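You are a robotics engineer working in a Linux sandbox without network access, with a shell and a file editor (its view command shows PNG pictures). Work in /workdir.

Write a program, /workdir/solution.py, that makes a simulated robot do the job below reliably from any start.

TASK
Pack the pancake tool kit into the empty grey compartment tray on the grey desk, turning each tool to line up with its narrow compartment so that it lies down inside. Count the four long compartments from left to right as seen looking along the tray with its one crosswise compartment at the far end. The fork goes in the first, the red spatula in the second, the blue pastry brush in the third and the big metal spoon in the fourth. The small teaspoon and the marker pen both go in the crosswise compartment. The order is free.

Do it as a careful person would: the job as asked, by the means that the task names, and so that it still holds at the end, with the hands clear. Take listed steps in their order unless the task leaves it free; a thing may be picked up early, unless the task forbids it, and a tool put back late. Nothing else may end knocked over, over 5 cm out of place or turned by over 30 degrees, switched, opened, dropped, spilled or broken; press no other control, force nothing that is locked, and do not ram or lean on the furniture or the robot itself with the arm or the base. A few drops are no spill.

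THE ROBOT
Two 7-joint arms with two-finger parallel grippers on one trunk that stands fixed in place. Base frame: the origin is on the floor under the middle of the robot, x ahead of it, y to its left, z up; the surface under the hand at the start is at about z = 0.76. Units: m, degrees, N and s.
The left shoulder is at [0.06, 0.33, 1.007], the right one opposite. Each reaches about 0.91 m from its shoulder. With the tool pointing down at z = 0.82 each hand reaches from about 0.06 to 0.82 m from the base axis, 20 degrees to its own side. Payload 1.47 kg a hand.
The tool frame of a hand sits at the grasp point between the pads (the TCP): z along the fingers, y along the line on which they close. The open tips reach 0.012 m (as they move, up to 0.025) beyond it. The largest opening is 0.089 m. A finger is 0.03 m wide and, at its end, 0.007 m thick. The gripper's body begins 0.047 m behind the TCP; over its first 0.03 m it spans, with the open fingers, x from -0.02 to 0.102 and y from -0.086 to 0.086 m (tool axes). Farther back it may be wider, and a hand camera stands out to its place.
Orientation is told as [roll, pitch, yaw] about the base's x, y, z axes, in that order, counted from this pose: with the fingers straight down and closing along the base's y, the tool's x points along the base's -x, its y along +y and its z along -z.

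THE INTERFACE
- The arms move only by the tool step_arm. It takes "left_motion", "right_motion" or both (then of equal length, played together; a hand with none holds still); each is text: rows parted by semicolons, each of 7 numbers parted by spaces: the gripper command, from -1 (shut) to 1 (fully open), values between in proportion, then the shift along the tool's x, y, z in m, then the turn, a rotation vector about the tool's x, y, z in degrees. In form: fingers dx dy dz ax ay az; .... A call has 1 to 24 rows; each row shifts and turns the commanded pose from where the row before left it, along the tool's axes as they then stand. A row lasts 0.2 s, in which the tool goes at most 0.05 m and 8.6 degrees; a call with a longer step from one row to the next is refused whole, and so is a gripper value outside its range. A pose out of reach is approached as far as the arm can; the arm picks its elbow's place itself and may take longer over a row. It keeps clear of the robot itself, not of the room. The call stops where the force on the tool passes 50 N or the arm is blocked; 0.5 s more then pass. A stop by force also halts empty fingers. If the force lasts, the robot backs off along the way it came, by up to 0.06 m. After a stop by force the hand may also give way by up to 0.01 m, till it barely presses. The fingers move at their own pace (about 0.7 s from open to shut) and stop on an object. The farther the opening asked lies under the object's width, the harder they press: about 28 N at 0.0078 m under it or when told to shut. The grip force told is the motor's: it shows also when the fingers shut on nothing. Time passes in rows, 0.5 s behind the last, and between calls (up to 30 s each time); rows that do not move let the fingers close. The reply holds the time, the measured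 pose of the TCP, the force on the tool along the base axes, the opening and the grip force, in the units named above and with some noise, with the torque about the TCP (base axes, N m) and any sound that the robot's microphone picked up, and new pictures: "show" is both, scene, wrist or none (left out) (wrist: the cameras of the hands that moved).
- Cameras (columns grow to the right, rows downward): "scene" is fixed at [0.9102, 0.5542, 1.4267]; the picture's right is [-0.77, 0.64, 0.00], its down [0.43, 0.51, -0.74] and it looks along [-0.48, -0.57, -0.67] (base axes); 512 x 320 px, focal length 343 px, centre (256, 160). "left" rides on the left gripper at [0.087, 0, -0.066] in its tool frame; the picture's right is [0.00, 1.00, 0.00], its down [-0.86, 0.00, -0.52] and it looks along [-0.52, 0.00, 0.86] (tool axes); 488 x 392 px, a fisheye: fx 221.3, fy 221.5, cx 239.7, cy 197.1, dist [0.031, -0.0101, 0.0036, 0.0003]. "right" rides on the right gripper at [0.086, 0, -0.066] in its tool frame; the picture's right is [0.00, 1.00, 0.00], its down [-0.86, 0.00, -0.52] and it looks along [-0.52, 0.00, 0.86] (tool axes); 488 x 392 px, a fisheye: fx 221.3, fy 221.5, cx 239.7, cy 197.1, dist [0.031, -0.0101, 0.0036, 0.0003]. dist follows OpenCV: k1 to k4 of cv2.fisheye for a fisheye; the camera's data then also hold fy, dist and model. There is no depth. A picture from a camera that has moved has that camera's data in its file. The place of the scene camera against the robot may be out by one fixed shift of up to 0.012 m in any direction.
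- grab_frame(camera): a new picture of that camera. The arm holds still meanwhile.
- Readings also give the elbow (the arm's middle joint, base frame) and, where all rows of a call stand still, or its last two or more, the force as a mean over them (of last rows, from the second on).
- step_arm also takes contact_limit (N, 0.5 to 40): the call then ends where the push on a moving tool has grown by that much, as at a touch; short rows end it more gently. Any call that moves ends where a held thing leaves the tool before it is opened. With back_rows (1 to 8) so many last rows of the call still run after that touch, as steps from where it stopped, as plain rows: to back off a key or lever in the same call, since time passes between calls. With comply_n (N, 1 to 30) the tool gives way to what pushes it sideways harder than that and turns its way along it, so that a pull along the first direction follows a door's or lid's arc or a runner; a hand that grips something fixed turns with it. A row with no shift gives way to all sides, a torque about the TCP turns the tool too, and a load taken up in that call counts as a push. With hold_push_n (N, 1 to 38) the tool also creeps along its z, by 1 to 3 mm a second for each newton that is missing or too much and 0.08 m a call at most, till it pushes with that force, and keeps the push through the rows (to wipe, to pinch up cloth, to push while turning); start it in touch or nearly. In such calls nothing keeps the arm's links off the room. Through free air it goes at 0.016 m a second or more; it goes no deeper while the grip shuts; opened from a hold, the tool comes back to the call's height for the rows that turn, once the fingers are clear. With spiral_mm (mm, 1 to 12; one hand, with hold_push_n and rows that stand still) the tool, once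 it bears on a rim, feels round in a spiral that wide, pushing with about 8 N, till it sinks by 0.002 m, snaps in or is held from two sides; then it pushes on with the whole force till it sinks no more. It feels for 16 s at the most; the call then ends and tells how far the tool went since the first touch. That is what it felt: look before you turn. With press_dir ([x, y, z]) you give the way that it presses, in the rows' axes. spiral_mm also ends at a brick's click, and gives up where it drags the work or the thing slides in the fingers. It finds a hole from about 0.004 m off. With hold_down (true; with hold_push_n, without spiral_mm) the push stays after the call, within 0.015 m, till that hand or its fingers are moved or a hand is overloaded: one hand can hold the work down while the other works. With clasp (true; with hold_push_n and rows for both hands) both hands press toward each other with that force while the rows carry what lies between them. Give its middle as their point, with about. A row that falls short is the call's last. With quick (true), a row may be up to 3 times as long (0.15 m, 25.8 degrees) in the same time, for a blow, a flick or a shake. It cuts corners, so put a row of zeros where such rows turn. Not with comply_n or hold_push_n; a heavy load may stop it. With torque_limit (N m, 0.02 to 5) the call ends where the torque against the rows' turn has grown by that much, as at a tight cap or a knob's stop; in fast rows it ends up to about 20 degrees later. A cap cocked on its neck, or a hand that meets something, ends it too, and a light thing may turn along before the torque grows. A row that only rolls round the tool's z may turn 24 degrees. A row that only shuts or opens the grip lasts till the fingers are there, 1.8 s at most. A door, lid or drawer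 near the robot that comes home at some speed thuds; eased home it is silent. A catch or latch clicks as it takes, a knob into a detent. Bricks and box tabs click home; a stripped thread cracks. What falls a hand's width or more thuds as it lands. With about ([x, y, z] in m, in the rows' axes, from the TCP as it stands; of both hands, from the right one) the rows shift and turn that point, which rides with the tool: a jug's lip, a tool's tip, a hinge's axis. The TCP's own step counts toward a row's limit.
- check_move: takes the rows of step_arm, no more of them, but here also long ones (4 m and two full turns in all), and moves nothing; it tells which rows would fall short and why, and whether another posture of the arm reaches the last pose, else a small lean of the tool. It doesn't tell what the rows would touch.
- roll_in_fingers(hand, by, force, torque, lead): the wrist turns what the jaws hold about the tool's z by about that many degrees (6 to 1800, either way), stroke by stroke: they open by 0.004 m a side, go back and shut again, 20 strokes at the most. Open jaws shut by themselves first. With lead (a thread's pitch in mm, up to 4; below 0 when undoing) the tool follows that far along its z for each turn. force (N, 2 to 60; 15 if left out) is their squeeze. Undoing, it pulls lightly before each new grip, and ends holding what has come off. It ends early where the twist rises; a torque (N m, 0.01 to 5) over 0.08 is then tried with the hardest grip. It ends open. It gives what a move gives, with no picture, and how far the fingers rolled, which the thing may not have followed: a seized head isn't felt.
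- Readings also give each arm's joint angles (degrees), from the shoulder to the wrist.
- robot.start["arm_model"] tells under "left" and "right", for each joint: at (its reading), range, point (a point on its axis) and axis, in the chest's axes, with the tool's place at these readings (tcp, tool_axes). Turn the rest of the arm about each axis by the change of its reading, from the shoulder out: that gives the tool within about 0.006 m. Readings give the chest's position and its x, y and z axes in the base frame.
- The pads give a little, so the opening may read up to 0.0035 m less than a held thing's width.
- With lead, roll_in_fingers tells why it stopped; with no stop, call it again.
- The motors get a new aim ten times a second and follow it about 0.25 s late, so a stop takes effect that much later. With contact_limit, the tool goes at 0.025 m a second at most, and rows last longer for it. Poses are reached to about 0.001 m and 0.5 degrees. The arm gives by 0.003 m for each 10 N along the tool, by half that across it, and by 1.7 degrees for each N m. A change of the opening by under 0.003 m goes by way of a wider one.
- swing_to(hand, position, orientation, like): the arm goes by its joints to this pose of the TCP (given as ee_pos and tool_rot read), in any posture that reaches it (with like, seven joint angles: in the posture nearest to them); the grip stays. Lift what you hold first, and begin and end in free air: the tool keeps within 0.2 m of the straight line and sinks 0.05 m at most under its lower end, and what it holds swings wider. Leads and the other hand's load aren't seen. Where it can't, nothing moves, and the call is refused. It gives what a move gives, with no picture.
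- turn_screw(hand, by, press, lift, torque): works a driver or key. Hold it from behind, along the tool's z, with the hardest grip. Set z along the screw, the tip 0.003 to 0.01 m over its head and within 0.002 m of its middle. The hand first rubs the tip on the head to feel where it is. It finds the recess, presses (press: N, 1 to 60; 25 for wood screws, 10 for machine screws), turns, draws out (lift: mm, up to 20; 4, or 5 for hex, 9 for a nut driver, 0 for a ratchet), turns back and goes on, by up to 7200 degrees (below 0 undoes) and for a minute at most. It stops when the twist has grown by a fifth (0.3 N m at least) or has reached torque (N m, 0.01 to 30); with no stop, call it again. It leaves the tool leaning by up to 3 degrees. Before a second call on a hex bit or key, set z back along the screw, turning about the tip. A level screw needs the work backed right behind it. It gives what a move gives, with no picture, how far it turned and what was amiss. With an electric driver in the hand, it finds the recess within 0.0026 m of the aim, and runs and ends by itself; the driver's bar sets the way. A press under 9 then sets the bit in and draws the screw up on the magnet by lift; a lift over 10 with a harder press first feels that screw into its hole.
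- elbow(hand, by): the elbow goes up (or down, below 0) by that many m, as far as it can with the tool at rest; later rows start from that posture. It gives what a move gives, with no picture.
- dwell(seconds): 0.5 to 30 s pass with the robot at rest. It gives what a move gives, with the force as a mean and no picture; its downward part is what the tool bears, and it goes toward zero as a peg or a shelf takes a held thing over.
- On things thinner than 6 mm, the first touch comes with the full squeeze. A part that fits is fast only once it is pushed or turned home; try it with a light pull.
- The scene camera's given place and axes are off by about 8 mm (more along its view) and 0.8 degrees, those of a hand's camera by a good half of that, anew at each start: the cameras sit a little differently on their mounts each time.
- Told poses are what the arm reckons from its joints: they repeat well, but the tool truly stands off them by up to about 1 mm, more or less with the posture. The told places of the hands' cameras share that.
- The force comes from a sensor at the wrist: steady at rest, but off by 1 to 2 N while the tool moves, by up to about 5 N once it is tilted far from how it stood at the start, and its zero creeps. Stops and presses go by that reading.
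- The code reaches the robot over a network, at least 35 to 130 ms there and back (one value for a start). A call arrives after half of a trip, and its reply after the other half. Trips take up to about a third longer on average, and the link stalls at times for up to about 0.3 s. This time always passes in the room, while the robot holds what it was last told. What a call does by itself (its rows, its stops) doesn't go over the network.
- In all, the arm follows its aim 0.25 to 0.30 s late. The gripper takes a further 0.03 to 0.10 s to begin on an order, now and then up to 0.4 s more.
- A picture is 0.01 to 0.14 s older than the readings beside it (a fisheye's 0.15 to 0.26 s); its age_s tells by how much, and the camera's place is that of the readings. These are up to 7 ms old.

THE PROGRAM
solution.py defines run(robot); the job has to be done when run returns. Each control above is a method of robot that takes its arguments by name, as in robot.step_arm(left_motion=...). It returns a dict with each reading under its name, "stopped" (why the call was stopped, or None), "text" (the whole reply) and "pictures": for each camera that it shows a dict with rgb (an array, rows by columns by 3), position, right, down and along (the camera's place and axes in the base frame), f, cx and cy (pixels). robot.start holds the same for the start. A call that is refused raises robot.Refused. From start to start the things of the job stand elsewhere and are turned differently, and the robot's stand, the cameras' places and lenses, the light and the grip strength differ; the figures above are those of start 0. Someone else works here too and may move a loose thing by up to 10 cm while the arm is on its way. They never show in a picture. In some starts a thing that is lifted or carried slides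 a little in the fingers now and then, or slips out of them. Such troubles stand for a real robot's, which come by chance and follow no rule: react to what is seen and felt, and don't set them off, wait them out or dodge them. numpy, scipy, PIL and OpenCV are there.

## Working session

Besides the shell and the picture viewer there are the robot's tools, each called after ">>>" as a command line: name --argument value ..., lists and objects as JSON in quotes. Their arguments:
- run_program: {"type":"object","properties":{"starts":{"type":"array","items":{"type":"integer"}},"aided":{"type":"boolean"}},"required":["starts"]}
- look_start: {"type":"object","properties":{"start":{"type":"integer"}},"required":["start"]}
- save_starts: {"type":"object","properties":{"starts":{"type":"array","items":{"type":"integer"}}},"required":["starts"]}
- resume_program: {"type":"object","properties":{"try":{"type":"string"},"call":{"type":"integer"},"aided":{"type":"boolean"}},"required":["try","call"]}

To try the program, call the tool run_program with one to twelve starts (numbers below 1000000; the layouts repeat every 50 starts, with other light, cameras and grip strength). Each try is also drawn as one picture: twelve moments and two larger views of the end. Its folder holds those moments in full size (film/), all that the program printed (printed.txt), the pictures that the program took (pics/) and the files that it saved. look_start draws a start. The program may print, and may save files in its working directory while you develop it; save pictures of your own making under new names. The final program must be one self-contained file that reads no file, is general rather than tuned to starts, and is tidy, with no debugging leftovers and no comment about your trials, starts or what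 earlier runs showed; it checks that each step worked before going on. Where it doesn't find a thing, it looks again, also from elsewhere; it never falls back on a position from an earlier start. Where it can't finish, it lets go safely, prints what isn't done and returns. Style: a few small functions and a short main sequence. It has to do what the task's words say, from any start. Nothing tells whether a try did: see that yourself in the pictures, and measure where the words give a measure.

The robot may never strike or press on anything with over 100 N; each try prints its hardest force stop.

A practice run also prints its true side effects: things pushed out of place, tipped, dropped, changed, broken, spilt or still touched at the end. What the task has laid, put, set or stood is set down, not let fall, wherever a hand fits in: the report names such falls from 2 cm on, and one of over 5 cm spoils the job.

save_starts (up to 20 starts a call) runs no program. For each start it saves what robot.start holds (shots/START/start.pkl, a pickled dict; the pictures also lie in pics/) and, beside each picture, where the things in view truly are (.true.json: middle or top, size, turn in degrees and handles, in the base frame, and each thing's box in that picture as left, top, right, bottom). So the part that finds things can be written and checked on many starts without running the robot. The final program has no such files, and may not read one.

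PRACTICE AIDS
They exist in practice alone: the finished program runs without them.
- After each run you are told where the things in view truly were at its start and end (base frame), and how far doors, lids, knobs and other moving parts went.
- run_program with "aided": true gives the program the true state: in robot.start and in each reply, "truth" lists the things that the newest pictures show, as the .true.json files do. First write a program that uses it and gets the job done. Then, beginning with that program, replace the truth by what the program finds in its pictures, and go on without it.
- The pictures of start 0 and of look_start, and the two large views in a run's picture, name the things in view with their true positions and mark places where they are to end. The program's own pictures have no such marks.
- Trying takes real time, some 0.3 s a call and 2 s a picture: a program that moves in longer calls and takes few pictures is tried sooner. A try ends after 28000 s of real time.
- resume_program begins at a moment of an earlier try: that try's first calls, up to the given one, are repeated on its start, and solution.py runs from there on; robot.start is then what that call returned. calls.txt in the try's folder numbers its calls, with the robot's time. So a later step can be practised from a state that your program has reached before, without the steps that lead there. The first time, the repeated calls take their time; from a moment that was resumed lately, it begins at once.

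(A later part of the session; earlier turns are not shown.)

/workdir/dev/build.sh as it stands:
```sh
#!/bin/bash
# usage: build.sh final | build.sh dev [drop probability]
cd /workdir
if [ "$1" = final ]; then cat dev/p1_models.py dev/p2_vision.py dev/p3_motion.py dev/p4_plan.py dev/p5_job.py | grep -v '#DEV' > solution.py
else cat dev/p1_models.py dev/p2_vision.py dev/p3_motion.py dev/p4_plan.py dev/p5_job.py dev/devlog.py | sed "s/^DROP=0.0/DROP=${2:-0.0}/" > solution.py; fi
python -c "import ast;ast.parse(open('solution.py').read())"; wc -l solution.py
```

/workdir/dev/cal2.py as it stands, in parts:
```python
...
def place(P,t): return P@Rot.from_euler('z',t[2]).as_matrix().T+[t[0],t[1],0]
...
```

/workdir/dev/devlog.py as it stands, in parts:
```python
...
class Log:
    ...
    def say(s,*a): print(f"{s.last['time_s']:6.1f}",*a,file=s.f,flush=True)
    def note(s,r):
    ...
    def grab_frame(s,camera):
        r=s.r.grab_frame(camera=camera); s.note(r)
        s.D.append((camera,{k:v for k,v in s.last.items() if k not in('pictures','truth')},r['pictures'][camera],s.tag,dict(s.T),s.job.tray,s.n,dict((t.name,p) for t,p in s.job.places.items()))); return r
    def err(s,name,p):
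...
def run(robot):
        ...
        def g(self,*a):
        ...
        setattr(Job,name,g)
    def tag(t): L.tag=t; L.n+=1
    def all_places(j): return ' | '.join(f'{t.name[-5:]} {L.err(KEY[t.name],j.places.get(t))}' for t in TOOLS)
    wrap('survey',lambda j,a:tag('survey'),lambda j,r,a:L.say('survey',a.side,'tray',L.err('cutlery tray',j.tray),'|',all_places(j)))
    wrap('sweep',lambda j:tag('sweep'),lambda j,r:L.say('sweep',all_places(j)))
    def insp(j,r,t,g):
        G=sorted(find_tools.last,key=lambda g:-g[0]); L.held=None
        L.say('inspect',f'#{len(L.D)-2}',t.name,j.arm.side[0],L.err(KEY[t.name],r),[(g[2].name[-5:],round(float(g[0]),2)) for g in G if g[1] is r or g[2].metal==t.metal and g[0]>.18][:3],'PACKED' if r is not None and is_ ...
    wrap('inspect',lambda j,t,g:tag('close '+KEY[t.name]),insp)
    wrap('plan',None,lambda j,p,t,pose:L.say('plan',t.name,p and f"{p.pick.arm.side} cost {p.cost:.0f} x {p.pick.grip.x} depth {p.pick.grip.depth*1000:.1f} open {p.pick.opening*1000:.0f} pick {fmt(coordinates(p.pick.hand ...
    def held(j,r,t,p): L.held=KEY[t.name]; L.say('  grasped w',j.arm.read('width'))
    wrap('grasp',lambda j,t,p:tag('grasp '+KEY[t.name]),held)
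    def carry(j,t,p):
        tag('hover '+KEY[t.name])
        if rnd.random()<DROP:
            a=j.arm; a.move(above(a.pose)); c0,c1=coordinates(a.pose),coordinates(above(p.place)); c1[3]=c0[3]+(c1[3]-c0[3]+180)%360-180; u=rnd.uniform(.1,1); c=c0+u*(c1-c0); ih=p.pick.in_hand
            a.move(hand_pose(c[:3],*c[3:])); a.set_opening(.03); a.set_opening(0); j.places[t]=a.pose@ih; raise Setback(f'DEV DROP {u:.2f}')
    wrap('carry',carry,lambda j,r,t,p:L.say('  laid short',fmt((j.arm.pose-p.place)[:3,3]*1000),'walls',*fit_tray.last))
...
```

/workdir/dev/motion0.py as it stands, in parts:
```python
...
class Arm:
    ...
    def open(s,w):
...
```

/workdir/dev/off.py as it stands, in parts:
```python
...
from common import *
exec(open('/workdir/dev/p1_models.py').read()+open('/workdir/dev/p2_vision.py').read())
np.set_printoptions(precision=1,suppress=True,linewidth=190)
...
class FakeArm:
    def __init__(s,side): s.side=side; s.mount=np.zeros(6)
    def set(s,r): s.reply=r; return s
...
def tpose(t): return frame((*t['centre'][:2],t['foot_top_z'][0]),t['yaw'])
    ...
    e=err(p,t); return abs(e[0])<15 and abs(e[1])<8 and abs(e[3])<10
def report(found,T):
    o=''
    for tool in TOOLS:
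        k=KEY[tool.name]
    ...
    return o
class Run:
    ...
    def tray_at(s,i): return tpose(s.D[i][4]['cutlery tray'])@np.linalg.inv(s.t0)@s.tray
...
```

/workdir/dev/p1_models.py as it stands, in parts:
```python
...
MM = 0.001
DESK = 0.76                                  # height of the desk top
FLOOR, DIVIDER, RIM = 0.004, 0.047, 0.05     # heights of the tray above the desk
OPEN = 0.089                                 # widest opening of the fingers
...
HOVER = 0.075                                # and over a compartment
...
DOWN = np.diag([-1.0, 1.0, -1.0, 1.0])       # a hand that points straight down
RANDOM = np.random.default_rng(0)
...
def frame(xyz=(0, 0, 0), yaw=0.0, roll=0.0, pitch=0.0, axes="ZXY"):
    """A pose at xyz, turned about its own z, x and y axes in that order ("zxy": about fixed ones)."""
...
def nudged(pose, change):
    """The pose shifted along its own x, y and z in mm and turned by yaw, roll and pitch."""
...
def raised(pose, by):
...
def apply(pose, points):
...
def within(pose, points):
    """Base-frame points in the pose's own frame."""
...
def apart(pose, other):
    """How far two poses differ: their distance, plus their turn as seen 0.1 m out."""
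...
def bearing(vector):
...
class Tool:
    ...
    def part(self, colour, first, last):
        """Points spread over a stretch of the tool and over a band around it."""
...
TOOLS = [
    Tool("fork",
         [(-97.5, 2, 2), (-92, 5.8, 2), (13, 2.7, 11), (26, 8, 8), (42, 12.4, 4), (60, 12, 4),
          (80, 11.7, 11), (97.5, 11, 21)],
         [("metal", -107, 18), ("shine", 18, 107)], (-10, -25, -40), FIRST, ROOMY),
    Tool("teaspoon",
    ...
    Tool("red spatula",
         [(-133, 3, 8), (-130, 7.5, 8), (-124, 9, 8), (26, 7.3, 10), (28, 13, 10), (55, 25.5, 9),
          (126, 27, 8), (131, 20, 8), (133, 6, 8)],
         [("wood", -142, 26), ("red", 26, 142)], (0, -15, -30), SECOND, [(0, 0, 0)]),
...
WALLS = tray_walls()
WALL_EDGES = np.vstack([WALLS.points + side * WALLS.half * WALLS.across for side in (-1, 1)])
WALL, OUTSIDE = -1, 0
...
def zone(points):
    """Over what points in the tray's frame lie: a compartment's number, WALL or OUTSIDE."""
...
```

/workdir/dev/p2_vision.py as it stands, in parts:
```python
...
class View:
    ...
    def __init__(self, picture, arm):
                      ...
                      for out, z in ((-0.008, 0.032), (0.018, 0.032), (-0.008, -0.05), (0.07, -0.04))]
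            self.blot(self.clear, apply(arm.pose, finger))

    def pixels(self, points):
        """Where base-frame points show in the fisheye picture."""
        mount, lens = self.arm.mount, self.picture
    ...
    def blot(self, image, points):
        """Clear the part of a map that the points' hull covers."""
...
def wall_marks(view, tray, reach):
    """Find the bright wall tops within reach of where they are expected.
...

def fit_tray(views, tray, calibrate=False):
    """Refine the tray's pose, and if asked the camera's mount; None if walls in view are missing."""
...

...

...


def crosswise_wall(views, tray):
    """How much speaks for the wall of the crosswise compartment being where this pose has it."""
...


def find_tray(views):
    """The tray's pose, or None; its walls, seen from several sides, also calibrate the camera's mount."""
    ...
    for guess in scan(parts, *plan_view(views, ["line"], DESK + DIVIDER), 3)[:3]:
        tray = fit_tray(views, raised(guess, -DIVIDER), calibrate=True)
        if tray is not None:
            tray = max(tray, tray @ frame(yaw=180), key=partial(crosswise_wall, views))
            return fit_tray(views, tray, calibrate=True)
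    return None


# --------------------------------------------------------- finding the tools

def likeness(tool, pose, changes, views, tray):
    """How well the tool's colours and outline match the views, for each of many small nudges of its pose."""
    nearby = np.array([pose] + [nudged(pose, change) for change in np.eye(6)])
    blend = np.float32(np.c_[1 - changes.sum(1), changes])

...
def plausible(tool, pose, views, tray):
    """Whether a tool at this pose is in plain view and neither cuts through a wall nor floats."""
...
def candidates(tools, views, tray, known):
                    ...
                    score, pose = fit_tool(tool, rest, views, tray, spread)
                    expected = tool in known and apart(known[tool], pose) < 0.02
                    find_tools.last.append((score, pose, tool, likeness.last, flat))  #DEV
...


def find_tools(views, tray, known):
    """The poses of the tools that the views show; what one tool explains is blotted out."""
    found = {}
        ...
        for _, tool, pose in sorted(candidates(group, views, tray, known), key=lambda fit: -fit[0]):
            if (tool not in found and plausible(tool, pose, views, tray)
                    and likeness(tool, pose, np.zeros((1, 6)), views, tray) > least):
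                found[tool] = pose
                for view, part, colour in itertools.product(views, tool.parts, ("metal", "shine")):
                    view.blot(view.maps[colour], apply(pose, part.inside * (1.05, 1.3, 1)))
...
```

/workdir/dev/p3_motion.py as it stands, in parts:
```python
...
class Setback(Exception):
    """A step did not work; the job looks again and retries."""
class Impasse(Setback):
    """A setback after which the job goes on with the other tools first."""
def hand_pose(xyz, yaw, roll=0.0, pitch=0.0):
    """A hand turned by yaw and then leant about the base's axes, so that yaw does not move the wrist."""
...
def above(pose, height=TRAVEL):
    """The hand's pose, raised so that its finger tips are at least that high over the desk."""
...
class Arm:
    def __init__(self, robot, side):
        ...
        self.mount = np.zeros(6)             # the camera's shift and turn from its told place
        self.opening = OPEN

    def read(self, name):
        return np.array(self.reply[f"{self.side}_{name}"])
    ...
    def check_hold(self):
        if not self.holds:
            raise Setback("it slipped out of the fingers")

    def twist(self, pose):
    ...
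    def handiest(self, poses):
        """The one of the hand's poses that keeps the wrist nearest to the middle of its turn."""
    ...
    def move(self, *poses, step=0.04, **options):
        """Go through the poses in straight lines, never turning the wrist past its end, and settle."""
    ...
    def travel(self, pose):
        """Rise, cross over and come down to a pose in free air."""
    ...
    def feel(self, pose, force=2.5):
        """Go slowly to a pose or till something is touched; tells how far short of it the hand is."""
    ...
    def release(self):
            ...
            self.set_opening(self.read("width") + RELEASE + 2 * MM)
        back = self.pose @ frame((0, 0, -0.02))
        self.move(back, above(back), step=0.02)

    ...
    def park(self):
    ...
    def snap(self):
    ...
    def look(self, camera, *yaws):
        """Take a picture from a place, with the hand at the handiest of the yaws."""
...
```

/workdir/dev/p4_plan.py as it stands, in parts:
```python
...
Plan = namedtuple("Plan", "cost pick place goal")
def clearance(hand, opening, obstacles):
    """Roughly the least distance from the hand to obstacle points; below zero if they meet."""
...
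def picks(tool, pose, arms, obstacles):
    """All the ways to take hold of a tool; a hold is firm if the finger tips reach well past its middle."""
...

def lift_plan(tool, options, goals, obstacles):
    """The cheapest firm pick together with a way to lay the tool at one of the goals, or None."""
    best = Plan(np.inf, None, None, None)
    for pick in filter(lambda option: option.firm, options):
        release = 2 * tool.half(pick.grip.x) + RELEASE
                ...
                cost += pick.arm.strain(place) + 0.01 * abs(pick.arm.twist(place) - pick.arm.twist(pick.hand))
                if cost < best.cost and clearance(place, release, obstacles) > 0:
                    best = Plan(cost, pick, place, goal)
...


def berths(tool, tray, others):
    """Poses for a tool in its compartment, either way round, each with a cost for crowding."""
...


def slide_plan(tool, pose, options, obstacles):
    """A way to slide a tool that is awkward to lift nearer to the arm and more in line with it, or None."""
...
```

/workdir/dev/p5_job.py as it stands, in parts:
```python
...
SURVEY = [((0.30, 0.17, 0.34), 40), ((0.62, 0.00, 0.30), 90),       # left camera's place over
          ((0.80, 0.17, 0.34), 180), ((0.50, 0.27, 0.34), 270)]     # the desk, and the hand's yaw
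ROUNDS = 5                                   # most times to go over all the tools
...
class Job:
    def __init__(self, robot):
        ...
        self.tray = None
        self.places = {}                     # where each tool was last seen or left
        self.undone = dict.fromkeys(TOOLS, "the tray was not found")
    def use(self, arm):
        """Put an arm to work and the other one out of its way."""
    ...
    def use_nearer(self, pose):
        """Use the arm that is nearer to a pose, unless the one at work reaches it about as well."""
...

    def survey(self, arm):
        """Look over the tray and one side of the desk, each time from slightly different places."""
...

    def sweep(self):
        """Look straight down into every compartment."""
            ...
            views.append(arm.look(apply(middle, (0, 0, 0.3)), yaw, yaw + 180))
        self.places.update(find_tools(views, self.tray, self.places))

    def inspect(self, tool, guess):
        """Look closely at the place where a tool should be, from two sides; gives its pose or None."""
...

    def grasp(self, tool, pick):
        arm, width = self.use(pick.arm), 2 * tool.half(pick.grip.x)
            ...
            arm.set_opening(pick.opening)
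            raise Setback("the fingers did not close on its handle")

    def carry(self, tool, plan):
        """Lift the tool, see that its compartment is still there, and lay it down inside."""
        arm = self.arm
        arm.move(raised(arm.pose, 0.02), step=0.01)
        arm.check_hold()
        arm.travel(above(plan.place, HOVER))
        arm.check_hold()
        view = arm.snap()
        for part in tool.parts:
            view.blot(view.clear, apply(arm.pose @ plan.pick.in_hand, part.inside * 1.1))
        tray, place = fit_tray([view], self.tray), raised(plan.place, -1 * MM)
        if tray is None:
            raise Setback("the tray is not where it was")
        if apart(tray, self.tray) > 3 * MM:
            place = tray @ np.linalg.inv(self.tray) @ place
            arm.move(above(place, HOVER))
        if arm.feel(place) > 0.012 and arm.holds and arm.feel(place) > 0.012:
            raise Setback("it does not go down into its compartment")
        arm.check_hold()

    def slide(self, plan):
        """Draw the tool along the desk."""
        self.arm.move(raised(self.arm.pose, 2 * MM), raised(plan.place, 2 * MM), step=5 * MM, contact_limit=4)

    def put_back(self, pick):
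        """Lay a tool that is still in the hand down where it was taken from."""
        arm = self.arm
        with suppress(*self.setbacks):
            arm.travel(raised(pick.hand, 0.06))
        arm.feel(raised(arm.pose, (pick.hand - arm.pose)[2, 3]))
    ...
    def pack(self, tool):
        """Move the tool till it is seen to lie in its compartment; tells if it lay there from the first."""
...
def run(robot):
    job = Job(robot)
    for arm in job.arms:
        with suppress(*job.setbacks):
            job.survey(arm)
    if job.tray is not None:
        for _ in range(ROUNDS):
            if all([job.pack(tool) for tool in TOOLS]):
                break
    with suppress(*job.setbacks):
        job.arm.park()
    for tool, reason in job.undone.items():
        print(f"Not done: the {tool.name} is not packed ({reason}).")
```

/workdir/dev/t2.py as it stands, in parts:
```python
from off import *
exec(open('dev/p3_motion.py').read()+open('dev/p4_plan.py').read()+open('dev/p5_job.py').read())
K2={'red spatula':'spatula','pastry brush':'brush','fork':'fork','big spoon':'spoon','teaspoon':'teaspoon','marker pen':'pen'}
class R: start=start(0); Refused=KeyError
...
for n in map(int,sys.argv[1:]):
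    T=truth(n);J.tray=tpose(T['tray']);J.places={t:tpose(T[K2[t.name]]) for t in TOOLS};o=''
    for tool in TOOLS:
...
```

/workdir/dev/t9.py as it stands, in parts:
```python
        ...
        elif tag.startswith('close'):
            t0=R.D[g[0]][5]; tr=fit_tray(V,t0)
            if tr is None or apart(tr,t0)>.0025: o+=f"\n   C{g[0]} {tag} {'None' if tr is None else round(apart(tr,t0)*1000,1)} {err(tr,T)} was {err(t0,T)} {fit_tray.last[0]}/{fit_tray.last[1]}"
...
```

```bash
cd /workdir/dev; cat > ed.py <<'E'
def sub(f,a,b):
    s=open(f).read(); assert s.count(a)>=1,(f,a); open(f,'w').write(s.replace(a,b))
def between(f,a,b,new):
    s=open(f).read(); i=s.index(a); j=s.index(b,i); open(f,'w').write(s[:i]+new+s[j:])
E
python - <<'E'
from ed import *
sub('p1_models.py','''(26, 7.3, 10), (28, 13, 10), (55, 25.5, 9),
          (126, 27, 8), (131, 20, 8), (133, 6, 8)]''','''(26, 7.3, 8), (27, 12, 10), (55, 25.5, 9),
          (126, 27, 7.5), (131, 20, 7.5), (133, 6, 7.5)]''')
f='p2_vision.py'
between(f,'def fit_tray(','def crosswise_wall','''def fit_tray(views, tray, reaches, calibrate):
    """Refine the tray's pose, and if asked the camera's mount; None if walls in view are missing."""
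    arm, mount = views[0].arm, views[0].arm.mount

    def errors(change):
        arm.mount = change[3:] if calibrate else mount
        walls = apply(tray @ frame((*change[:2], 0), np.degrees(change[2])), WALLS.points)
        misses = [((view.pixels(walls) - pixels) * normals).sum(1)[found]
                  for view, (_, found, pixels, normals) in zip(views, marks)]
        return np.concatenate([*misses, 1500 * change[:2], 200 * change[2:3], 30 * change[3:]])

    for reach in reaches:
        marks = [wall_marks(view, tray, reach * MM) for view in views]
        guess = np.r_[0, 0, 0, arm.mount] if calibrate else np.zeros(3)
        change = optimize.least_squares(errors, guess, loss="soft_l1", f_scale=0.3).x
        tray = tray @ frame((*change[:2], 0), np.degrees(change[2]))
    visible, found = (np.sum([mark[k] for mark in marks], axis=0) @ WALLS.across for k in (0, 1))
    fits = (found >= 0.55 * visible - 15).all()
    fit_tray.last = found[:2], visible[:2]  #DEV
    arm.mount = change[3:] if fits and calibrate else mount
    return tray if fits else None


def tray_stays(views, tray):
    """Whether what the views show of the tray, if anything, is where this pose has it."""
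    seen = fit_tray(views, tray, (4, 2), calibrate=False)
    return seen is not None and apart(seen, tray) < 4 * MM


''')
sub(f,'fit_tray(views, raised(guess, -DIVIDER), calibrate=True)','fit_tray(views, raised(guess, -DIVIDER), (14, 7, 3, 2), calibrate=True)')
sub(f,'return fit_tray(views, tray, calibrate=True)','return fit_tray(views, tray, (3, 2), calibrate=True)')
sub(f,'''# --------------------------------------------------------- finding the tools
''','''# --------------------------------------------------------- finding the tools

Sighting = namedtuple("Sighting", "pose score")
SURE = 1                                     # the score of a tool just handled or seen from close by

''')
sub(f,'apart(known[tool], pose)','apart(known[tool].pose, pose)')
sub(f,'The poses of the tools that the views show','Sightings of the tools that the views show')
between(f,'''            if (tool not in found and plausible''','                for view, part, colour in','''            if tool in found or not plausible(tool, pose, views, tray):
                continue
            score = likeness(tool, pose, np.zeros((1, 6)), views, tray)[0]
            if score > least:
                found[tool] = Sighting(pose, score)
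''')
sub(f,'''            self.blot(self.clear, apply(arm.pose, finger))
''','''            self.blot(self.clear, apply(arm.pose, finger))
        for points in arm.load:
            self.blot(self.clear, apply(arm.pose, points))
''')
f='p3_motion.py'
sub(f,'''        self.opening = OPEN

    def read''','''        self.opening = OPEN                  # the opening last asked for
        self.load = []                       # points on each part of the held tool, in the tool frame

    def read''')
sub(f,'''        self.opening = OPEN
        self.travel(self.handiest''','''        if not self.holds:
            self.opening = OPEN
        self.travel(self.handiest''')
sub(f,'''        back = self.pose @''','''        self.load = []
        back = self.pose @''')
f='p5_job.py'
sub(f,'''# where each tool was last seen or left''','''# the best sighting of each tool''')
between(f,'    def survey(','    def sweep','''    def note(self, found):
        """Keep the better sighting of each tool."""
        for tool, seen in found.items():
            if tool not in self.places or seen.score > self.places[tool].score:
                self.places[tool] = seen

    def note_tray(self, tray):
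        """Take over the tray's new pose; what lay in it has moved along."""
        for tool, seen in self.places.items():
            if zone(within(self.tray, seen.pose[:3, 3])) != OUTSIDE:
                self.places[tool] = seen._replace(pose=tray @ np.linalg.inv(self.tray) @ seen.pose)
        self.tray = tray

    def survey(self, arm):
        """Look over the tray and one side of the desk, each time from slightly different places."""
        level = DESK - 0.07 * self.use(arm).holds
        for _ in range(3):
            views = [arm.look((x, y * arm.sign, level + z) + RANDOM.uniform(-0.015, 0.015, 3), yaw * arm.sign)
                     for (x, y, z), yaw in SURVEY]
            tray = find_tray(views)
            if tray is not None:
                self.note_tray(tray)
                self.note(find_tools(views, tray, self.places))
                return
        raise Setback("the tray was not found")

''')
sub(f,'self.places.update(find_tools(views, self.tray, self.places))','self.note(find_tools(views, self.tray, self.places))')
between(f,'    def inspect(','    def grasp','''    def inspect(self, tool):
        """Look closely at the place where a tool should be, from two sides; gives its pose or None."""
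        guess = self.places[tool].pose
        arm, views = self.use_nearer(guess), []
        stance = arm.handiest(hand_pose(guess[:3, 3], bearing(guess[:3, 0]) + turn) for turn in (0, 180)) @ DOWN
        for aside in (-0.026, 0.026):
            camera = apply(stance, (0.04 - tool.end, aside, 0.2) + RANDOM.uniform(-0.005, 0.005, 3))
            views.append(arm.look(camera, bearing(stance[:3, 0])))
        if not tray_stays(views, self.tray):
            self.survey(arm)
        found = find_tools(views, self.tray, self.places)
        del self.places[tool]
        self.note(found)
        if tool not in found or apart(found[tool].pose, guess) > 0.025:
            return None
        self.places[tool] = Sighting(found[tool].pose, SURE)
        return found[tool].pose

    def locate(self, tool):
        """The tool's pose, confirmed from close by; if it isn't where it was, search for it."""
        searches = [self.sweep] + [partial(self.survey, arm) for arm in self.arms]
        for _ in range(9):
            if tool in self.places:
                pose = self.inspect(tool)
                if pose is not None:
                    return pose
            elif searches:
                searches.pop(0)()
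        raise Impasse("it was not found")

    def obstacles(self, tool):
        """Points on the tray's walls and on the other tools."""
        others = [apply(seen.pose, other.edge) for other, seen in self.places.items() if other is not tool]
        return np.vstack([apply(self.tray, WALL_EDGES), *others])

    def plan(self, tool, pose):
        """How to bring the tool into its compartment, or failing that to a handier place."""
        obstacles = self.obstacles(tool)
        options = sorted(picks(tool, pose, self.arms, obstacles), key=lambda pick: pick.cost)
        plan = lift_plan(tool, options, self.tray, obstacles) or slide_plan(tool, pose, options, obstacles)
        if plan is None:
            raise Impasse("the fingers cannot get at it")
        return plan

''')
sub(f,'''            raise Setback("the fingers did not close on its handle")
''','''            raise Setback("the fingers did not close on its handle")
        arm.load = [apply(pick.in_hand, 1.1 * part.inside) for part in tool.parts]
''')
between(f,'    def carry(','    def slide','''    def carry(self, tool, plan):
        """Lift the tool, see that its compartment is still there, and lay it down inside."""
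        arm = self.arm
        arm.move(raised(arm.pose, 0.02), step=0.01)
        for _ in range(3):
            arm.check_hold()
            arm.travel(above(plan.place, HOVER))
            if tray_stays([arm.snap()], self.tray):
                return self.lay(plan.place)
            self.survey(arm)
            plan = lift_plan(tool, [plan.pick], self.tray, self.obstacles(tool))
            if plan is None:
                break
        raise Setback("the tray is not where it was")

    def lay(self, place):
        """Lower the tool to the compartment's floor; if an end catches on a wall, try a little farther along."""
        arm = self.arm
        for along in (0, 4, -4, 9, -9):
            goal = raised(nudged(place, (along, 0, 0)), -1 * MM)
            arm.check_hold()
            arm.move(above(arm.pose, HOVER), above(goal, HOVER))
            down = arm.feel(goal) < 6 * MM or arm.holds and arm.feel(goal) < 0.015
            arm.check_hold()
            if down:
                return
        raise Setback("it does not go down into its compartment")

''')
f='p4_plan.py'
s=open(f).read(); i=s.index('def lift_plan'); j=s.index('def berths'); k=s.index('def slide_plan')
open(f,'w').write(s[:i]+s[j:k]+s[i:j]+s[k:])
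between(f,'def lift_plan','    for pick in filter','''def lift_plan(tool, options, tray, obstacles):
    """The cheapest firm pick together with a way to lay the tool in its compartment, or None."""
    goals = list(berths(tool, tray, obstacles[obstacles[:, 2] < DESK + DIVIDER - MM]))
    best, walls = Plan(np.inf, None, None, None), apply(tray, WALL_EDGES)
''')
sub(f,'clearance(place, release, obstacles)','clearance(place, release, walls)')
f='devlog.py'
sub(f,'dict((t.name,p) for','dict((t.name,p.pose) for')
sub(f,'j.places.get(t))','j.places[t].pose if t in j.places else None)')
sub(f,'def insp(j,r,t,g):\n','def insp(j,r,t):\n        sure=r is not None; r=j.places[t].pose if t in j.places else None\n')
sub(f,"L.say('inspect',","L.say('inspect' if sure else 'UNSURE',")
sub(f,"lambda j,t,g:tag('close","lambda j,t:tag('close")
sub(f,"[(g[2].name[-5:],round(float(g[0]),2)) for g in G if g[1] is r or g[2].metal==t.metal and g[0]>.18][:3]","[round(float(g[0]),2) for g in G if g[1] is r],[(g[2].name[:3],round(float(g[0]),2)) for g in G if g[2] is not t and r is not None and g[2].metal==t.metal and np.linalg.norm((g[1]-r)[:3,3])<.04 or r is None and g[2] is t][:1]")
sub(f,"j.places[t]=a.pose@ih; ","")
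sub(f,"t.name[-5:]} {L.err","t.name[:3]} {L.err")
sub('t2.py',"{t:tpose(T[K2[t.name]]) for","{t:Sighting(tpose(T[K2[t.name]]),1) for")
sub('t9.py',"fit_tray(V,t0)","fit_tray(V,t0,(4,2),False)")
sub('off.py',"s.mount=np.zeros(6)","s.mount=np.zeros(6); s.load=[]")
sub('off.py',"def report(found,T):\n","def report(found,T):\n    found={t:s.pose for t,s in found.items()}\n")
E
cat t3.py; ./build.sh dev; export OMP_NUM_THREADS=1; python t9.py 010_start{20,35,9,38} > /tmp/a.txt & python t9.py 010_start{2,5,44,31} 008_start6 > /tmp/b.txt; wait; cat /tmp/a.txt /tmp/b.txt | grep -v "^ S"
```

```text
from off import *
cv2.setNumThreads(1)
for spec in sys.argv[1:]:
    name,pat=spec.split(':'); R=Run(name)
    for tag,g in R.groups(pat):
        V=R.views(g); t=time.time(); tr=fit_tray(V,R.tray_at(g[-1])); F=find_tools(V,R.tray_at(g[-1]),{})
        print(name[4:],g[0],tag[:11],err(tr,R.D[g[-1]][4]['cutlery tray'])[[0,1,3]] if tr is not None else fit_tray.last,report(F,R.D[g[-1]][4]),f'{time.time()-t:.0f}s',flush=True)
1046 solution.py
010_start20 
   C11 close fork 2.7 [ -2.1   0.4   0.  179.7] was [   0.5   -0.3    0.  -180. ] [272.   0.]/[291.   0.]
   C13 close fork None None was [   0.5   -0.3    0.  -180. ] [272.  41.]/[295. 113.]
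   C20 close fork 2.7 [0.5 0.4 0.  0. ] was [-2.1 -0.2  0.  -0.3] [286.  16.]/[286.  26.]
   C30 close spoon 2.6 [ 0.5 -0.3  0.  -0.1] was [-2.1 -0.2  0.  -0.3] [276.   0.]/[276.   0.]
010_start35 
010_start9 
   C35 close silicone spatula None None was [34.5  7.8  0.   8. ] [0. 2.]/[ 0. 74.]
010_start38 
010_start2 
010_start5 
010_start44 
010_start31 
008_start6 
   C11 close fork 2.7 [ 0.9  4.8  0.  -0. ] was [1.3 2.2 0.  0.1] [267.  22.]/[288.  27.]
```

```bash
cd /workdir/dev; python - <<'E'
from ed import *
f='p5_job.py'
between(f,'''    for arm in job.arms:
        with suppress''','''    with suppress(*job.setbacks):
        job.arm.park()''','''    for _ in range(ROUNDS):
        for arm in job.arms:
            with suppress(*job.setbacks):
                job.survey(arm)
        if job.tray is not None and all([job.pack(tool) for tool in TOOLS]):
            break
''')
sub('t3.py','fit_tray(V,R.tray_at(g[-1]))','fit_tray(V,R.tray_at(g[-1]),(4,2),False)')
E
./build.sh dev 0.4; cd ..;  OMP_NUM_THREADS=1 python dev/t2.py 9
```

```text
1045 solution.py
Traceback (most recent call last):
  File "/workdir/dev/t2.py", line 10, in <module>
    try: p=J.plan(tool,pose)
           ~~~~~~^^^^^^^^^^^
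  File "<string>", line 362, in plan
  File "<string>", line 204, in picks
  File "<string>", line 188, in gripping
ValueError: setting an array element with a sequence. The requested array has an inhomogeneous shape after 1 dimensions. The detected shape was (2,) + inhomogeneous part.
```

>>> run_program --starts '[8,10,11,12,13,14,22,46]' --aided true

```text
start 8: the program ran to its end; ended at 124 s after 36 calls; force stops 0; side effects: none; picture: runs/011_start8/film.png
truly, at the start (base frame, m): fork middle [0.361, -0.194, 0.771], turned -3.0 degrees; cutlery top [0.428, 0.017, 0.764], turned 0.0 degrees; silicone spatula middle [0.45, 0.35, 0.766], turned 0.0 degrees; cutlery top [0.496, 0.017, 0.764], turned 0.0 degrees; pastry brush middle [0.436, 0.284, 0.766], turned 179.0 degrees; cutlery top [0.564, 0.017, 0.764], turned 0.0 degrees; spoon middle [0.583, -0.239, 0.769], turned -146.0 degrees; cutlery top [0.632, 0.017, 0.764], turned 0.0 degrees; teaspoon middle [0.4, -0.24, 0.767], turned 0.0 degrees; cutlery top [0.53, 0.188, 0.764], turned 0.0 degrees; marker pen middle [0.628, 0.333, 0.769], turned -79.0 degrees; cutlery tray middle [0.53, 0.05, 0.785], turned 0.0 degrees
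truly, at the end (base frame, m): fork middle [0.427, -0.02, 0.775], turned 90.0 degrees; cutlery top [0.428, 0.017, 0.764], turned 0.0 degrees; silicone spatula middle [0.45, 0.35, 0.766], turned 0.0 degrees; cutlery top [0.496, 0.017, 0.764], turned 0.0 degrees; pastry brush middle [0.436, 0.284, 0.766], turned 179.0 degrees; cutlery top [0.564, 0.017, 0.764], turned 0.0 degrees; spoon middle [0.583, -0.239, 0.769], turned -146.0 degrees; cutlery top [0.632, 0.017, 0.764], turned 0.0 degrees; teaspoon middle [0.4, -0.24, 0.767], turned 0.0 degrees; cutlery top [0.53, 0.188, 0.764], turned 0.0 degrees; marker pen middle [0.628, 0.333, 0.769], turned -79.0 degrees; cutlery tray middle [0.53, 0.05, 0.785], turned 0.0 degrees
fork: DEV DROP 0.84
un
    try: _run(L)
         ~~~~^^^
  File "solution.py", line 960, in run
    if job.tray is not None and all([job.pack(tool) for tool in TOOLS]):
                                     ~~~~~~~~^^^^^^
  File "solution.py", line 940, in pack
    pose = self.locate(tool)
  File "solution.py", line 844, in locate
    pose = self.inspect(tool)
  File "solution.py", line 1009, in g
    try: r=f(self,*a)
           ~^^^^^^^^^
  File "solution.py", line 823, in inspect
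    guess = self.places[tool].pose
            ^^^^^^^^^^^^^^^^^^^^^^
AttributeError: 'numpy.ndarray' object has no attribute 'pose'

RESULT FAIL ['teaspoon', 'big spoon', 'red spatula', 'pastry brush', 'marker pen']

start 10: the program ran to its end; ended at 294 s after 79 calls; force stops 0; side effects: none; picture: runs/011_start10/film.png
truly, at the start (base frame, m): fork middle [0.35, -0.26, 0.771], turned 0.0 degrees; cutlery top [0.454, -0.159, 0.764], turned 98.0 degrees; silicone spatula middle [0.4, 0.25, 0.766], turned 0.0 degrees; cutlery top [0.444, -0.092, 0.764], turned 98.0 degrees; pastry brush middle [0.325, 0.157, 0.766], turned 4.0 degrees; cutlery top [0.435, -0.025, 0.764], turned 98.0 degrees; spoon middle [0.793, -0.302, 0.769], turned 59.0 degrees; cutlery top [0.425, 0.043, 0.764], turned 98.0 degrees; teaspoon middle [0.313, -0.321, 0.767], turned 178.0 degrees; cutlery top [0.27, -0.082, 0.764], turned 98.0 degrees; marker pen middle [0.7, 0.098, 0.769], turned 0.0 degrees; cutlery tray middle [0.407, -0.063, 0.785], turned 98.0 degrees
truly, at the end (base frame, m): fork middle [0.432, -0.172, 0.775], turned 8.0 degrees; cutlery top [0.454, -0.159, 0.764], turned 98.0 degrees; silicone spatula middle [0.4, 0.25, 0.766], turned 0.0 degrees; cutlery top [0.444, -0.092, 0.764], turned 98.0 degrees; pastry brush middle [0.325, 0.157, 0.766], turned 4.0 degrees; cutlery top [0.435, -0.025, 0.764], turned 98.0 degrees; spoon middle [0.793, -0.302, 0.769], turned 59.0 degrees; cutlery top [0.425, 0.043, 0.764], turned 98.0 degrees; teaspoon middle [0.313, -0.321, 0.767], turned 178.0 degrees; cutlery top [0.27, -0.082, 0.764], turned 98.0 degrees; marker pen middle [0.7, 0.098, 0.769], turned 0.0 degrees; cutlery tray middle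 [0.407, -0.063, 0.785], turned 98.0 degrees; water bottle middle [0.648, 0.565, 0.92], turned 20.0 degrees
fork: DEV DROP 0.88
un
    try: _run(L)
         ~~~~^^^
  File "solution.py", line 960, in run
    if job.tray is not None and all([job.pack(tool) for tool in TOOLS]):
                                     ~~~~~~~~^^^^^^
  File "solution.py", line 940, in pack
    pose = self.locate(tool)
  File "solution.py", line 844, in locate
    pose = self.inspect(tool)
  File "solution.py", line 1009, in g
    try: r=f(self,*a)
           ~^^^^^^^^^
  File "solution.py", line 823, in inspect
    guess = self.places[tool].pose
            ^^^^^^^^^^^^^^^^^^^^^^
AttributeError: 'numpy.ndarray' object has no attribute 'pose'

RESULT FAIL ['teaspoon', 'big spoon', 'red spatula', 'pastry brush', 'marker pen']

start 11: the program ran to its end; ended at 126 s after 35 calls; force stops 0; side effects: none; picture: runs/011_start11/film.png
truly, at the start (base frame, m): fork middle [0.4, -0.26, 0.771], turned 0.0 degrees; cutlery top [0.428, -0.083, 0.764], turned 0.0 degrees; silicone spatula middle [0.392, 0.255, 0.766], turned -4.0 degrees; cutlery top [0.496, -0.083, 0.764], turned 0.0 degrees; pastry brush middle [0.4, 0.16, 0.766], turned 0.0 degrees; cutlery top [0.564, -0.083, 0.764], turned 0.0 degrees; spoon middle [0.641, -0.341, 0.769], turned 173.0 degrees; cutlery top [0.632, -0.083, 0.764], turned 0.0 degrees; teaspoon middle [0.425, -0.346, 0.767], turned -149.0 degrees; cutlery top [0.53, 0.088, 0.764], turned 0.0 degrees; marker pen middle [0.783, 0.1, 0.769], turned -92.0 degrees; cutlery tray middle [0.53, -0.05, 0.785], turned 0.0 degrees
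truly, at the end (base frame, m): fork middle [0.428, -0.27, 0.771], turned -17.0 degrees; cutlery top [0.428, -0.083, 0.764], turned 0.0 degrees; silicone spatula middle [0.392, 0.255, 0.766], turned -4.0 degrees; cutlery top [0.496, -0.083, 0.764], turned 0.0 degrees; pastry brush middle [0.4, 0.16, 0.766], turned 0.0 degrees; cutlery top [0.564, -0.083, 0.764], turned 0.0 degrees; spoon middle [0.641, -0.341, 0.769], turned 173.0 degrees; cutlery top [0.632, -0.083, 0.764], turned 0.0 degrees; teaspoon middle [0.425, -0.346, 0.767], turned -149.0 degrees; cutlery top [0.53, 0.088, 0.764], turned 0.0 degrees; marker pen middle [0.783, 0.1, 0.769], turned -92.0 degrees; cutlery tray middle [0.53, -0.05, 0.785], turned 0.0 degrees; water bottle middle [0.698, 0.565, 0.92], turned 20.0 degrees
fork: DEV DROP 0.19
un
    try: _run(L)
         ~~~~^^^
  File "solution.py", line 960, in run
    if job.tray is not None and all([job.pack(tool) for tool in TOOLS]):
                                     ~~~~~~~~^^^^^^
  File "solution.py", line 940, in pack
    pose = self.locate(tool)
  File "solution.py", line 844, in locate
    pose = self.inspect(tool)
  File "solution.py", line 1009, in g
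    try: r=f(self,*a)
           ~^^^^^^^^^
  File "solution.py", line 823, in inspect
    guess = self.places[tool].pose
            ^^^^^^^^^^^^^^^^^^^^^^
AttributeError: 'numpy.ndarray' object has no attribute 'pose'

RESULT FAIL ['fork', 'teaspoon', 'big spoon', 'red spatula', 'pastry brush', 'marker pen']

start 12: the program ran to its end; ended at 142 s after 37 calls; force stops 0; side effects: none; picture: runs/011_start12/film.png
truly, at the start (base frame, m): fork middle [0.366, -0.198, 0.771], turned -168.0 degrees; cutlery top [0.408, 0.125, 0.764], turned -87.0 degrees; silicone spatula middle [0.45, 0.3, 0.766], turned 0.0 degrees; cutlery top [0.411, 0.057, 0.764], turned -87.0 degrees; pastry brush middle [0.4, 0.21, 0.766], turned 0.0 degrees; cutlery top [0.415, -0.011, 0.764], turned -87.0 degrees; spoon middle [0.792, -0.303, 0.769], turned -6.0 degrees; cutlery top [0.419, -0.079, 0.764], turned -87.0 degrees; teaspoon middle [0.487, -0.275, 0.767], turned 9.0 degrees; cutlery top [0.584, 0.032, 0.764], turned -87.0 degrees; marker pen middle [0.694, 0.152, 0.769], turned -122.0 degrees; cutlery tray middle [0.446, 0.025, 0.785], turned -87.0 degrees
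truly, at the end (base frame, m): fork middle [0.432, 0.127, 0.775], turned -178.0 degrees; cutlery top [0.408, 0.125, 0.764], turned -87.0 degrees; silicone spatula middle [0.45, 0.3, 0.766], turned 0.0 degrees; cutlery top [0.411, 0.057, 0.764], turned -87.0 degrees; pastry brush middle [0.4, 0.21, 0.766], turned 0.0 degrees; cutlery top [0.415, -0.011, 0.764], turned -87.0 degrees; spoon middle [0.792, -0.303, 0.769], turned -6.0 degrees; cutlery top [0.419, -0.079, 0.764], turned -87.0 degrees; teaspoon middle [0.487, -0.275, 0.767], turned 9.0 degrees; cutlery top [0.584, 0.032, 0.764], turned -87.0 degrees; marker pen middle [0.694, 0.152, 0.769], turned -122.0 degrees; cutlery tray middle [0.446, 0.025, 0.785], turned -87.0 degrees
fork: it slipped out of the fingers
un
    try: _run(L)
         ~~~~^^^
  File "solution.py", line 960, in run
    if job.tray is not None and all([job.pack(tool) for tool in TOOLS]):
                                     ~~~~~~~~^^^^^^
  File "solution.py", line 940, in pack
    pose = self.locate(tool)
  File "solution.py", line 844, in locate
    pose = self.inspect(tool)
  File "solution.py", line 1009, in g
    try: r=f(self,*a)
           ~^^^^^^^^^
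  File "solution.py", line 823, in inspect
    guess = self.places[tool].pose
            ^^^^^^^^^^^^^^^^^^^^^^
AttributeError: 'numpy.ndarray' object has no attribute 'pose'

RESULT FAIL ['teaspoon', 'big spoon', 'red spatula', 'pastry brush', 'marker pen']

start 13: the program ran to its end; ended at 131 s after 37 calls; force stops 0; side effects: none; picture: runs/011_start13/film.png
truly, at the start (base frame, m): fork middle [0.268, -0.086, 0.771], turned -93.0 degrees; cutlery top [0.514, -0.063, 0.764], turned 82.0 degrees; silicone spatula middle [0.454, 0.348, 0.766], turned -166.0 degrees; cutlery top [0.523, 0.004, 0.764], turned 82.0 degrees; pastry brush middle [0.35, 0.26, 0.766], turned 0.0 degrees; cutlery top [0.532, 0.071, 0.764], turned 82.0 degrees; spoon middle [0.781, -0.068, 0.769], turned 129.0 degrees; cutlery top [0.541, 0.139, 0.764], turned 82.0 degrees; teaspoon middle [0.424, -0.234, 0.767], turned 117.0 degrees; cutlery top [0.358, 0.06, 0.764], turned 82.0 degrees; marker pen middle [0.57, 0.26, 0.769], turned 0.0 degrees; cutlery tray middle [0.495, 0.042, 0.785], turned 82.0 degrees
truly, at the end (base frame, m): fork middle [0.397, -0.131, 0.771], turned 175.0 degrees; cutlery top [0.514, -0.063, 0.764], turned 82.0 degrees; silicone spatula middle [0.454, 0.348, 0.766], turned -166.0 degrees; cutlery top [0.523, 0.004, 0.764], turned 82.0 degrees; pastry brush middle [0.35, 0.26, 0.766], turned 0.0 degrees; cutlery top [0.532, 0.071, 0.764], turned 82.0 degrees; spoon middle [0.781, -0.068, 0.769], turned 129.0 degrees; cutlery top [0.541, 0.139, 0.764], turned 82.0 degrees; teaspoon middle [0.424, -0.234, 0.767], turned 117.0 degrees; cutlery top [0.358, 0.06, 0.764], turned 82.0 degrees; marker pen middle [0.57, 0.26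, 0.769], turned 0.0 degrees; cutlery tray middle [0.495, 0.042, 0.785], turned 82.0 degrees; water bottle middle [0.648, 0.665, 0.92], turned 20.0 degrees
fork: DEV DROP 0.41
un
    try: _run(L)
         ~~~~^^^
  File "solution.py", line 960, in run
    if job.tray is not None and all([job.pack(tool) for tool in TOOLS]):
                                     ~~~~~~~~^^^^^^
  File "solution.py", line 940, in pack
    pose = self.locate(tool)
  File "solution.py", line 844, in locate
    pose = self.inspect(tool)
  File "solution.py", line 1009, in g
    try: r=f(self,*a)
           ~^^^^^^^^^
  File "solution.py", line 823, in inspect
    guess = self.places[tool].pose
            ^^^^^^^^^^^^^^^^^^^^^^
AttributeError: 'numpy.ndarray' object has no attribute 'pose'

RESULT FAIL ['fork', 'teaspoon', 'big spoon', 'red spatula', 'pastry brush', 'marker pen']

start 14: the program ran to its end; ended at 211 s after 61 calls; force stops 0; side effects: none; picture: runs/011_start14/film.png
truly, at the start (base frame, m): fork middle [0.312, -0.34, 0.771], turned -156.0 degrees; cutlery top [0.378, -0.083, 0.764], turned 0.0 degrees; silicone spatula middle [0.4, 0.25, 0.766], turned 0.0 degrees; cutlery top [0.446, -0.083, 0.764], turned 0.0 degrees; pastry brush middle [0.35, 0.16, 0.766], turned 0.0 degrees; cutlery top [0.514, -0.083, 0.764], turned 0.0 degrees; spoon middle [0.741, -0.317, 0.769], turned -82.0 degrees; cutlery top [0.582, -0.083, 0.764], turned 0.0 degrees; teaspoon middle [0.256, -0.179, 0.767], turned 143.0 degrees; cutlery top [0.48, 0.088, 0.764], turned 0.0 degrees; marker pen middle [0.779, 0.102, 0.769], turned -63.0 degrees; cutlery tray middle [0.48, -0.05, 0.785], turned 0.0 degrees
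truly, at the end (base frame, m): fork middle [0.379, -0.082, 0.775], turned -90.0 degrees; cutlery top [0.378, -0.083, 0.764], turned 0.0 degrees; silicone spatula middle [0.4, 0.25, 0.766], turned 0.0 degrees; cutlery top [0.446, -0.083, 0.764], turned 0.0 degrees; pastry brush middle [0.35, 0.16, 0.766], turned 0.0 degrees; cutlery top [0.514, -0.083, 0.764], turned 0.0 degrees; spoon middle [0.741, -0.317, 0.769], turned -82.0 degrees; cutlery top [0.582, -0.083, 0.764], turned 0.0 degrees; teaspoon middle [0.256, -0.179, 0.767], turned 143.0 degrees; cutlery top [0.48, 0.088, 0.764], turned 0.0 degrees; marker pen middle [0.779, 0.102, 0.769], turned -63.0 degrees; cutlery tray middle [0.48, -0.05, 0.785], turned 0.0 degrees
un
    try: _run(L)
         ~~~~^^^
  File "solution.py", line 960, in run
    if job.tray is not None and all([job.pack(tool) for tool in TOOLS]):
                                     ~~~~~~~~^^^^^^
  File "solution.py", line 940, in pack
    pose = self.locate(tool)
  File "solution.py", line 844, in locate
    pose = self.inspect(tool)
  File "solution.py", line 1009, in g
    try: r=f(self,*a)
           ~^^^^^^^^^
  File "solution.py", line 823, in inspect
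    guess = self.places[tool].pose
            ^^^^^^^^^^^^^^^^^^^^^^
AttributeError: 'numpy.ndarray' object has no attribute 'pose'

RESULT FAIL ['teaspoon', 'big spoon', 'red spatula', 'pastry brush', 'marker pen']

start 22: the program ran to its end; ended at 126 s after 36 calls; force stops 0; side effects: none; picture: runs/011_start22/film.png
truly, at the start (base frame, m): fork middle [0.4, -0.21, 0.771], turned 0.0 degrees; cutlery top [0.428, -0.033, 0.764], turned 0.0 degrees; silicone spatula middle [0.45, 0.3, 0.766], turned 0.0 degrees; cutlery top [0.496, -0.033, 0.764], turned 0.0 degrees; pastry brush middle [0.296, 0.147, 0.766], turned -106.0 degrees; cutlery top [0.564, -0.033, 0.764], turned 0.0 degrees; spoon middle [0.817, -0.192, 0.769], turned 77.0 degrees; cutlery top [0.632, -0.033, 0.764], turned 0.0 degrees; teaspoon middle [0.422, -0.283, 0.767], turned -21.0 degrees; cutlery top [0.53, 0.138, 0.764], turned 0.0 degrees; marker pen middle [0.729, 0.082, 0.769], turned 66.0 degrees; cutlery tray middle [0.53, 0.0, 0.785], turned 0.0 degrees
truly, at the end (base frame, m): fork middle [0.412, -0.126, 0.806], turned 23.0 degrees; cutlery top [0.428, -0.033, 0.764], turned 0.0 degrees; silicone spatula middle [0.45, 0.3, 0.766], turned 0.0 degrees; cutlery top [0.496, -0.033, 0.764], turned 0.0 degrees; pastry brush middle [0.296, 0.147, 0.766], turned -106.0 degrees; cutlery top [0.564, -0.033, 0.764], turned 0.0 degrees; spoon middle [0.817, -0.192, 0.769], turned 77.0 degrees; cutlery top [0.632, -0.033, 0.764], turned 0.0 degrees; teaspoon middle [0.422, -0.283, 0.767], turned -21.0 degrees; cutlery top [0.53, 0.138, 0.764], turned 0.0 degrees; marker pen middle [0.729, 0.082, 0.769], turned 66.0 degrees; cutlery tray middle [0.53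, 0.0, 0.785], turned 0.0 degrees
fork: DEV DROP 0.44
un
    try: _run(L)
         ~~~~^^^
  File "solution.py", line 960, in run
    if job.tray is not None and all([job.pack(tool) for tool in TOOLS]):
                                     ~~~~~~~~^^^^^^
  File "solution.py", line 940, in pack
    pose = self.locate(tool)
  File "solution.py", line 844, in locate
    pose = self.inspect(tool)
  File "solution.py", line 1009, in g
    try: r=f(self,*a)
           ~^^^^^^^^^
  File "solution.py", line 823, in inspect
    guess = self.places[tool].pose
            ^^^^^^^^^^^^^^^^^^^^^^
AttributeError: 'numpy.ndarray' object has no attribute 'pose'

RESULT FAIL ['fork', 'teaspoon', 'big spoon', 'red spatula', 'pastry brush', 'marker pen']

start 46: the program ran to its end; ended at 135 s after 39 calls; force stops 0; side effects: none; picture: runs/011_start46/film.png
truly, at the start (base frame, m): fork middle [0.323, -0.097, 0.771], turned -87.0 degrees; cutlery top [0.428, -0.033, 0.764], turned 0.0 degrees; silicone spatula middle [0.483, 0.301, 0.766], turned 8.0 degrees; cutlery top [0.496, -0.033, 0.764], turned 0.0 degrees; pastry brush middle [0.4, 0.21, 0.766], turned 0.0 degrees; cutlery top [0.564, -0.033, 0.764], turned 0.0 degrees; spoon middle [0.863, -0.227, 0.769], turned 77.0 degrees; cutlery top [0.632, -0.033, 0.764], turned 0.0 degrees; teaspoon middle [0.571, -0.286, 0.767], turned -45.0 degrees; cutlery top [0.53, 0.138, 0.764], turned 0.0 degrees; marker pen middle [0.77, 0.134, 0.769], turned 61.0 degrees; cutlery tray middle [0.53, 0.0, 0.785], turned 0.0 degrees; bottle cap middle [0.698, 0.615, 1.075], turned 20.0 degrees; water bottle middle [0.698, 0.615, 0.92], turned 20.0 degrees
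truly, at the end (base frame, m): fork middle [0.36, -0.06, 0.771], turned -88.0 degrees; cutlery top [0.428, -0.033, 0.764], turned 0.0 degrees; silicone spatula middle [0.483, 0.301, 0.766], turned 8.0 degrees; cutlery top [0.496, -0.033, 0.764], turned 0.0 degrees; pastry brush middle [0.4, 0.21, 0.766], turned 0.0 degrees; cutlery top [0.564, -0.033, 0.764], turned 0.0 degrees; spoon middle [0.863, -0.227, 0.769], turned 77.0 degrees; cutlery top [0.632, -0.033, 0.764], turned 0.0 degrees; teaspoon middle [0.571, -0.286, 0.767], turned -45.0 degrees; cutlery top [0.53, 0.138, 0.764], turned 0.0 degrees; marker pen middle [0.77, 0.134, 0.769], turned 61.0 degrees; cutlery tray middle [0.53, 0.0, 0.785], turned 0.0 degrees
fork: DEV DROP 0.35
un
    try: _run(L)
         ~~~~^^^
  File "solution.py", line 960, in run
    if job.tray is not None and all([job.pack(tool) for tool in TOOLS]):
                                     ~~~~~~~~^^^^^^
  File "solution.py", line 940, in pack
    pose = self.locate(tool)
  File "solution.py", line 844, in locate
    pose = self.inspect(tool)
  File "solution.py", line 1009, in g
    try: r=f(self,*a)
           ~^^^^^^^^^
  File "solution.py", line 823, in inspect
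    guess = self.places[tool].pose
            ^^^^^^^^^^^^^^^^^^^^^^
AttributeError: 'numpy.ndarray' object has no attribute 'pose'

RESULT FAIL ['fork', 'teaspoon', 'big spoon', 'red spatula', 'pastry brush', 'marker pen']
```

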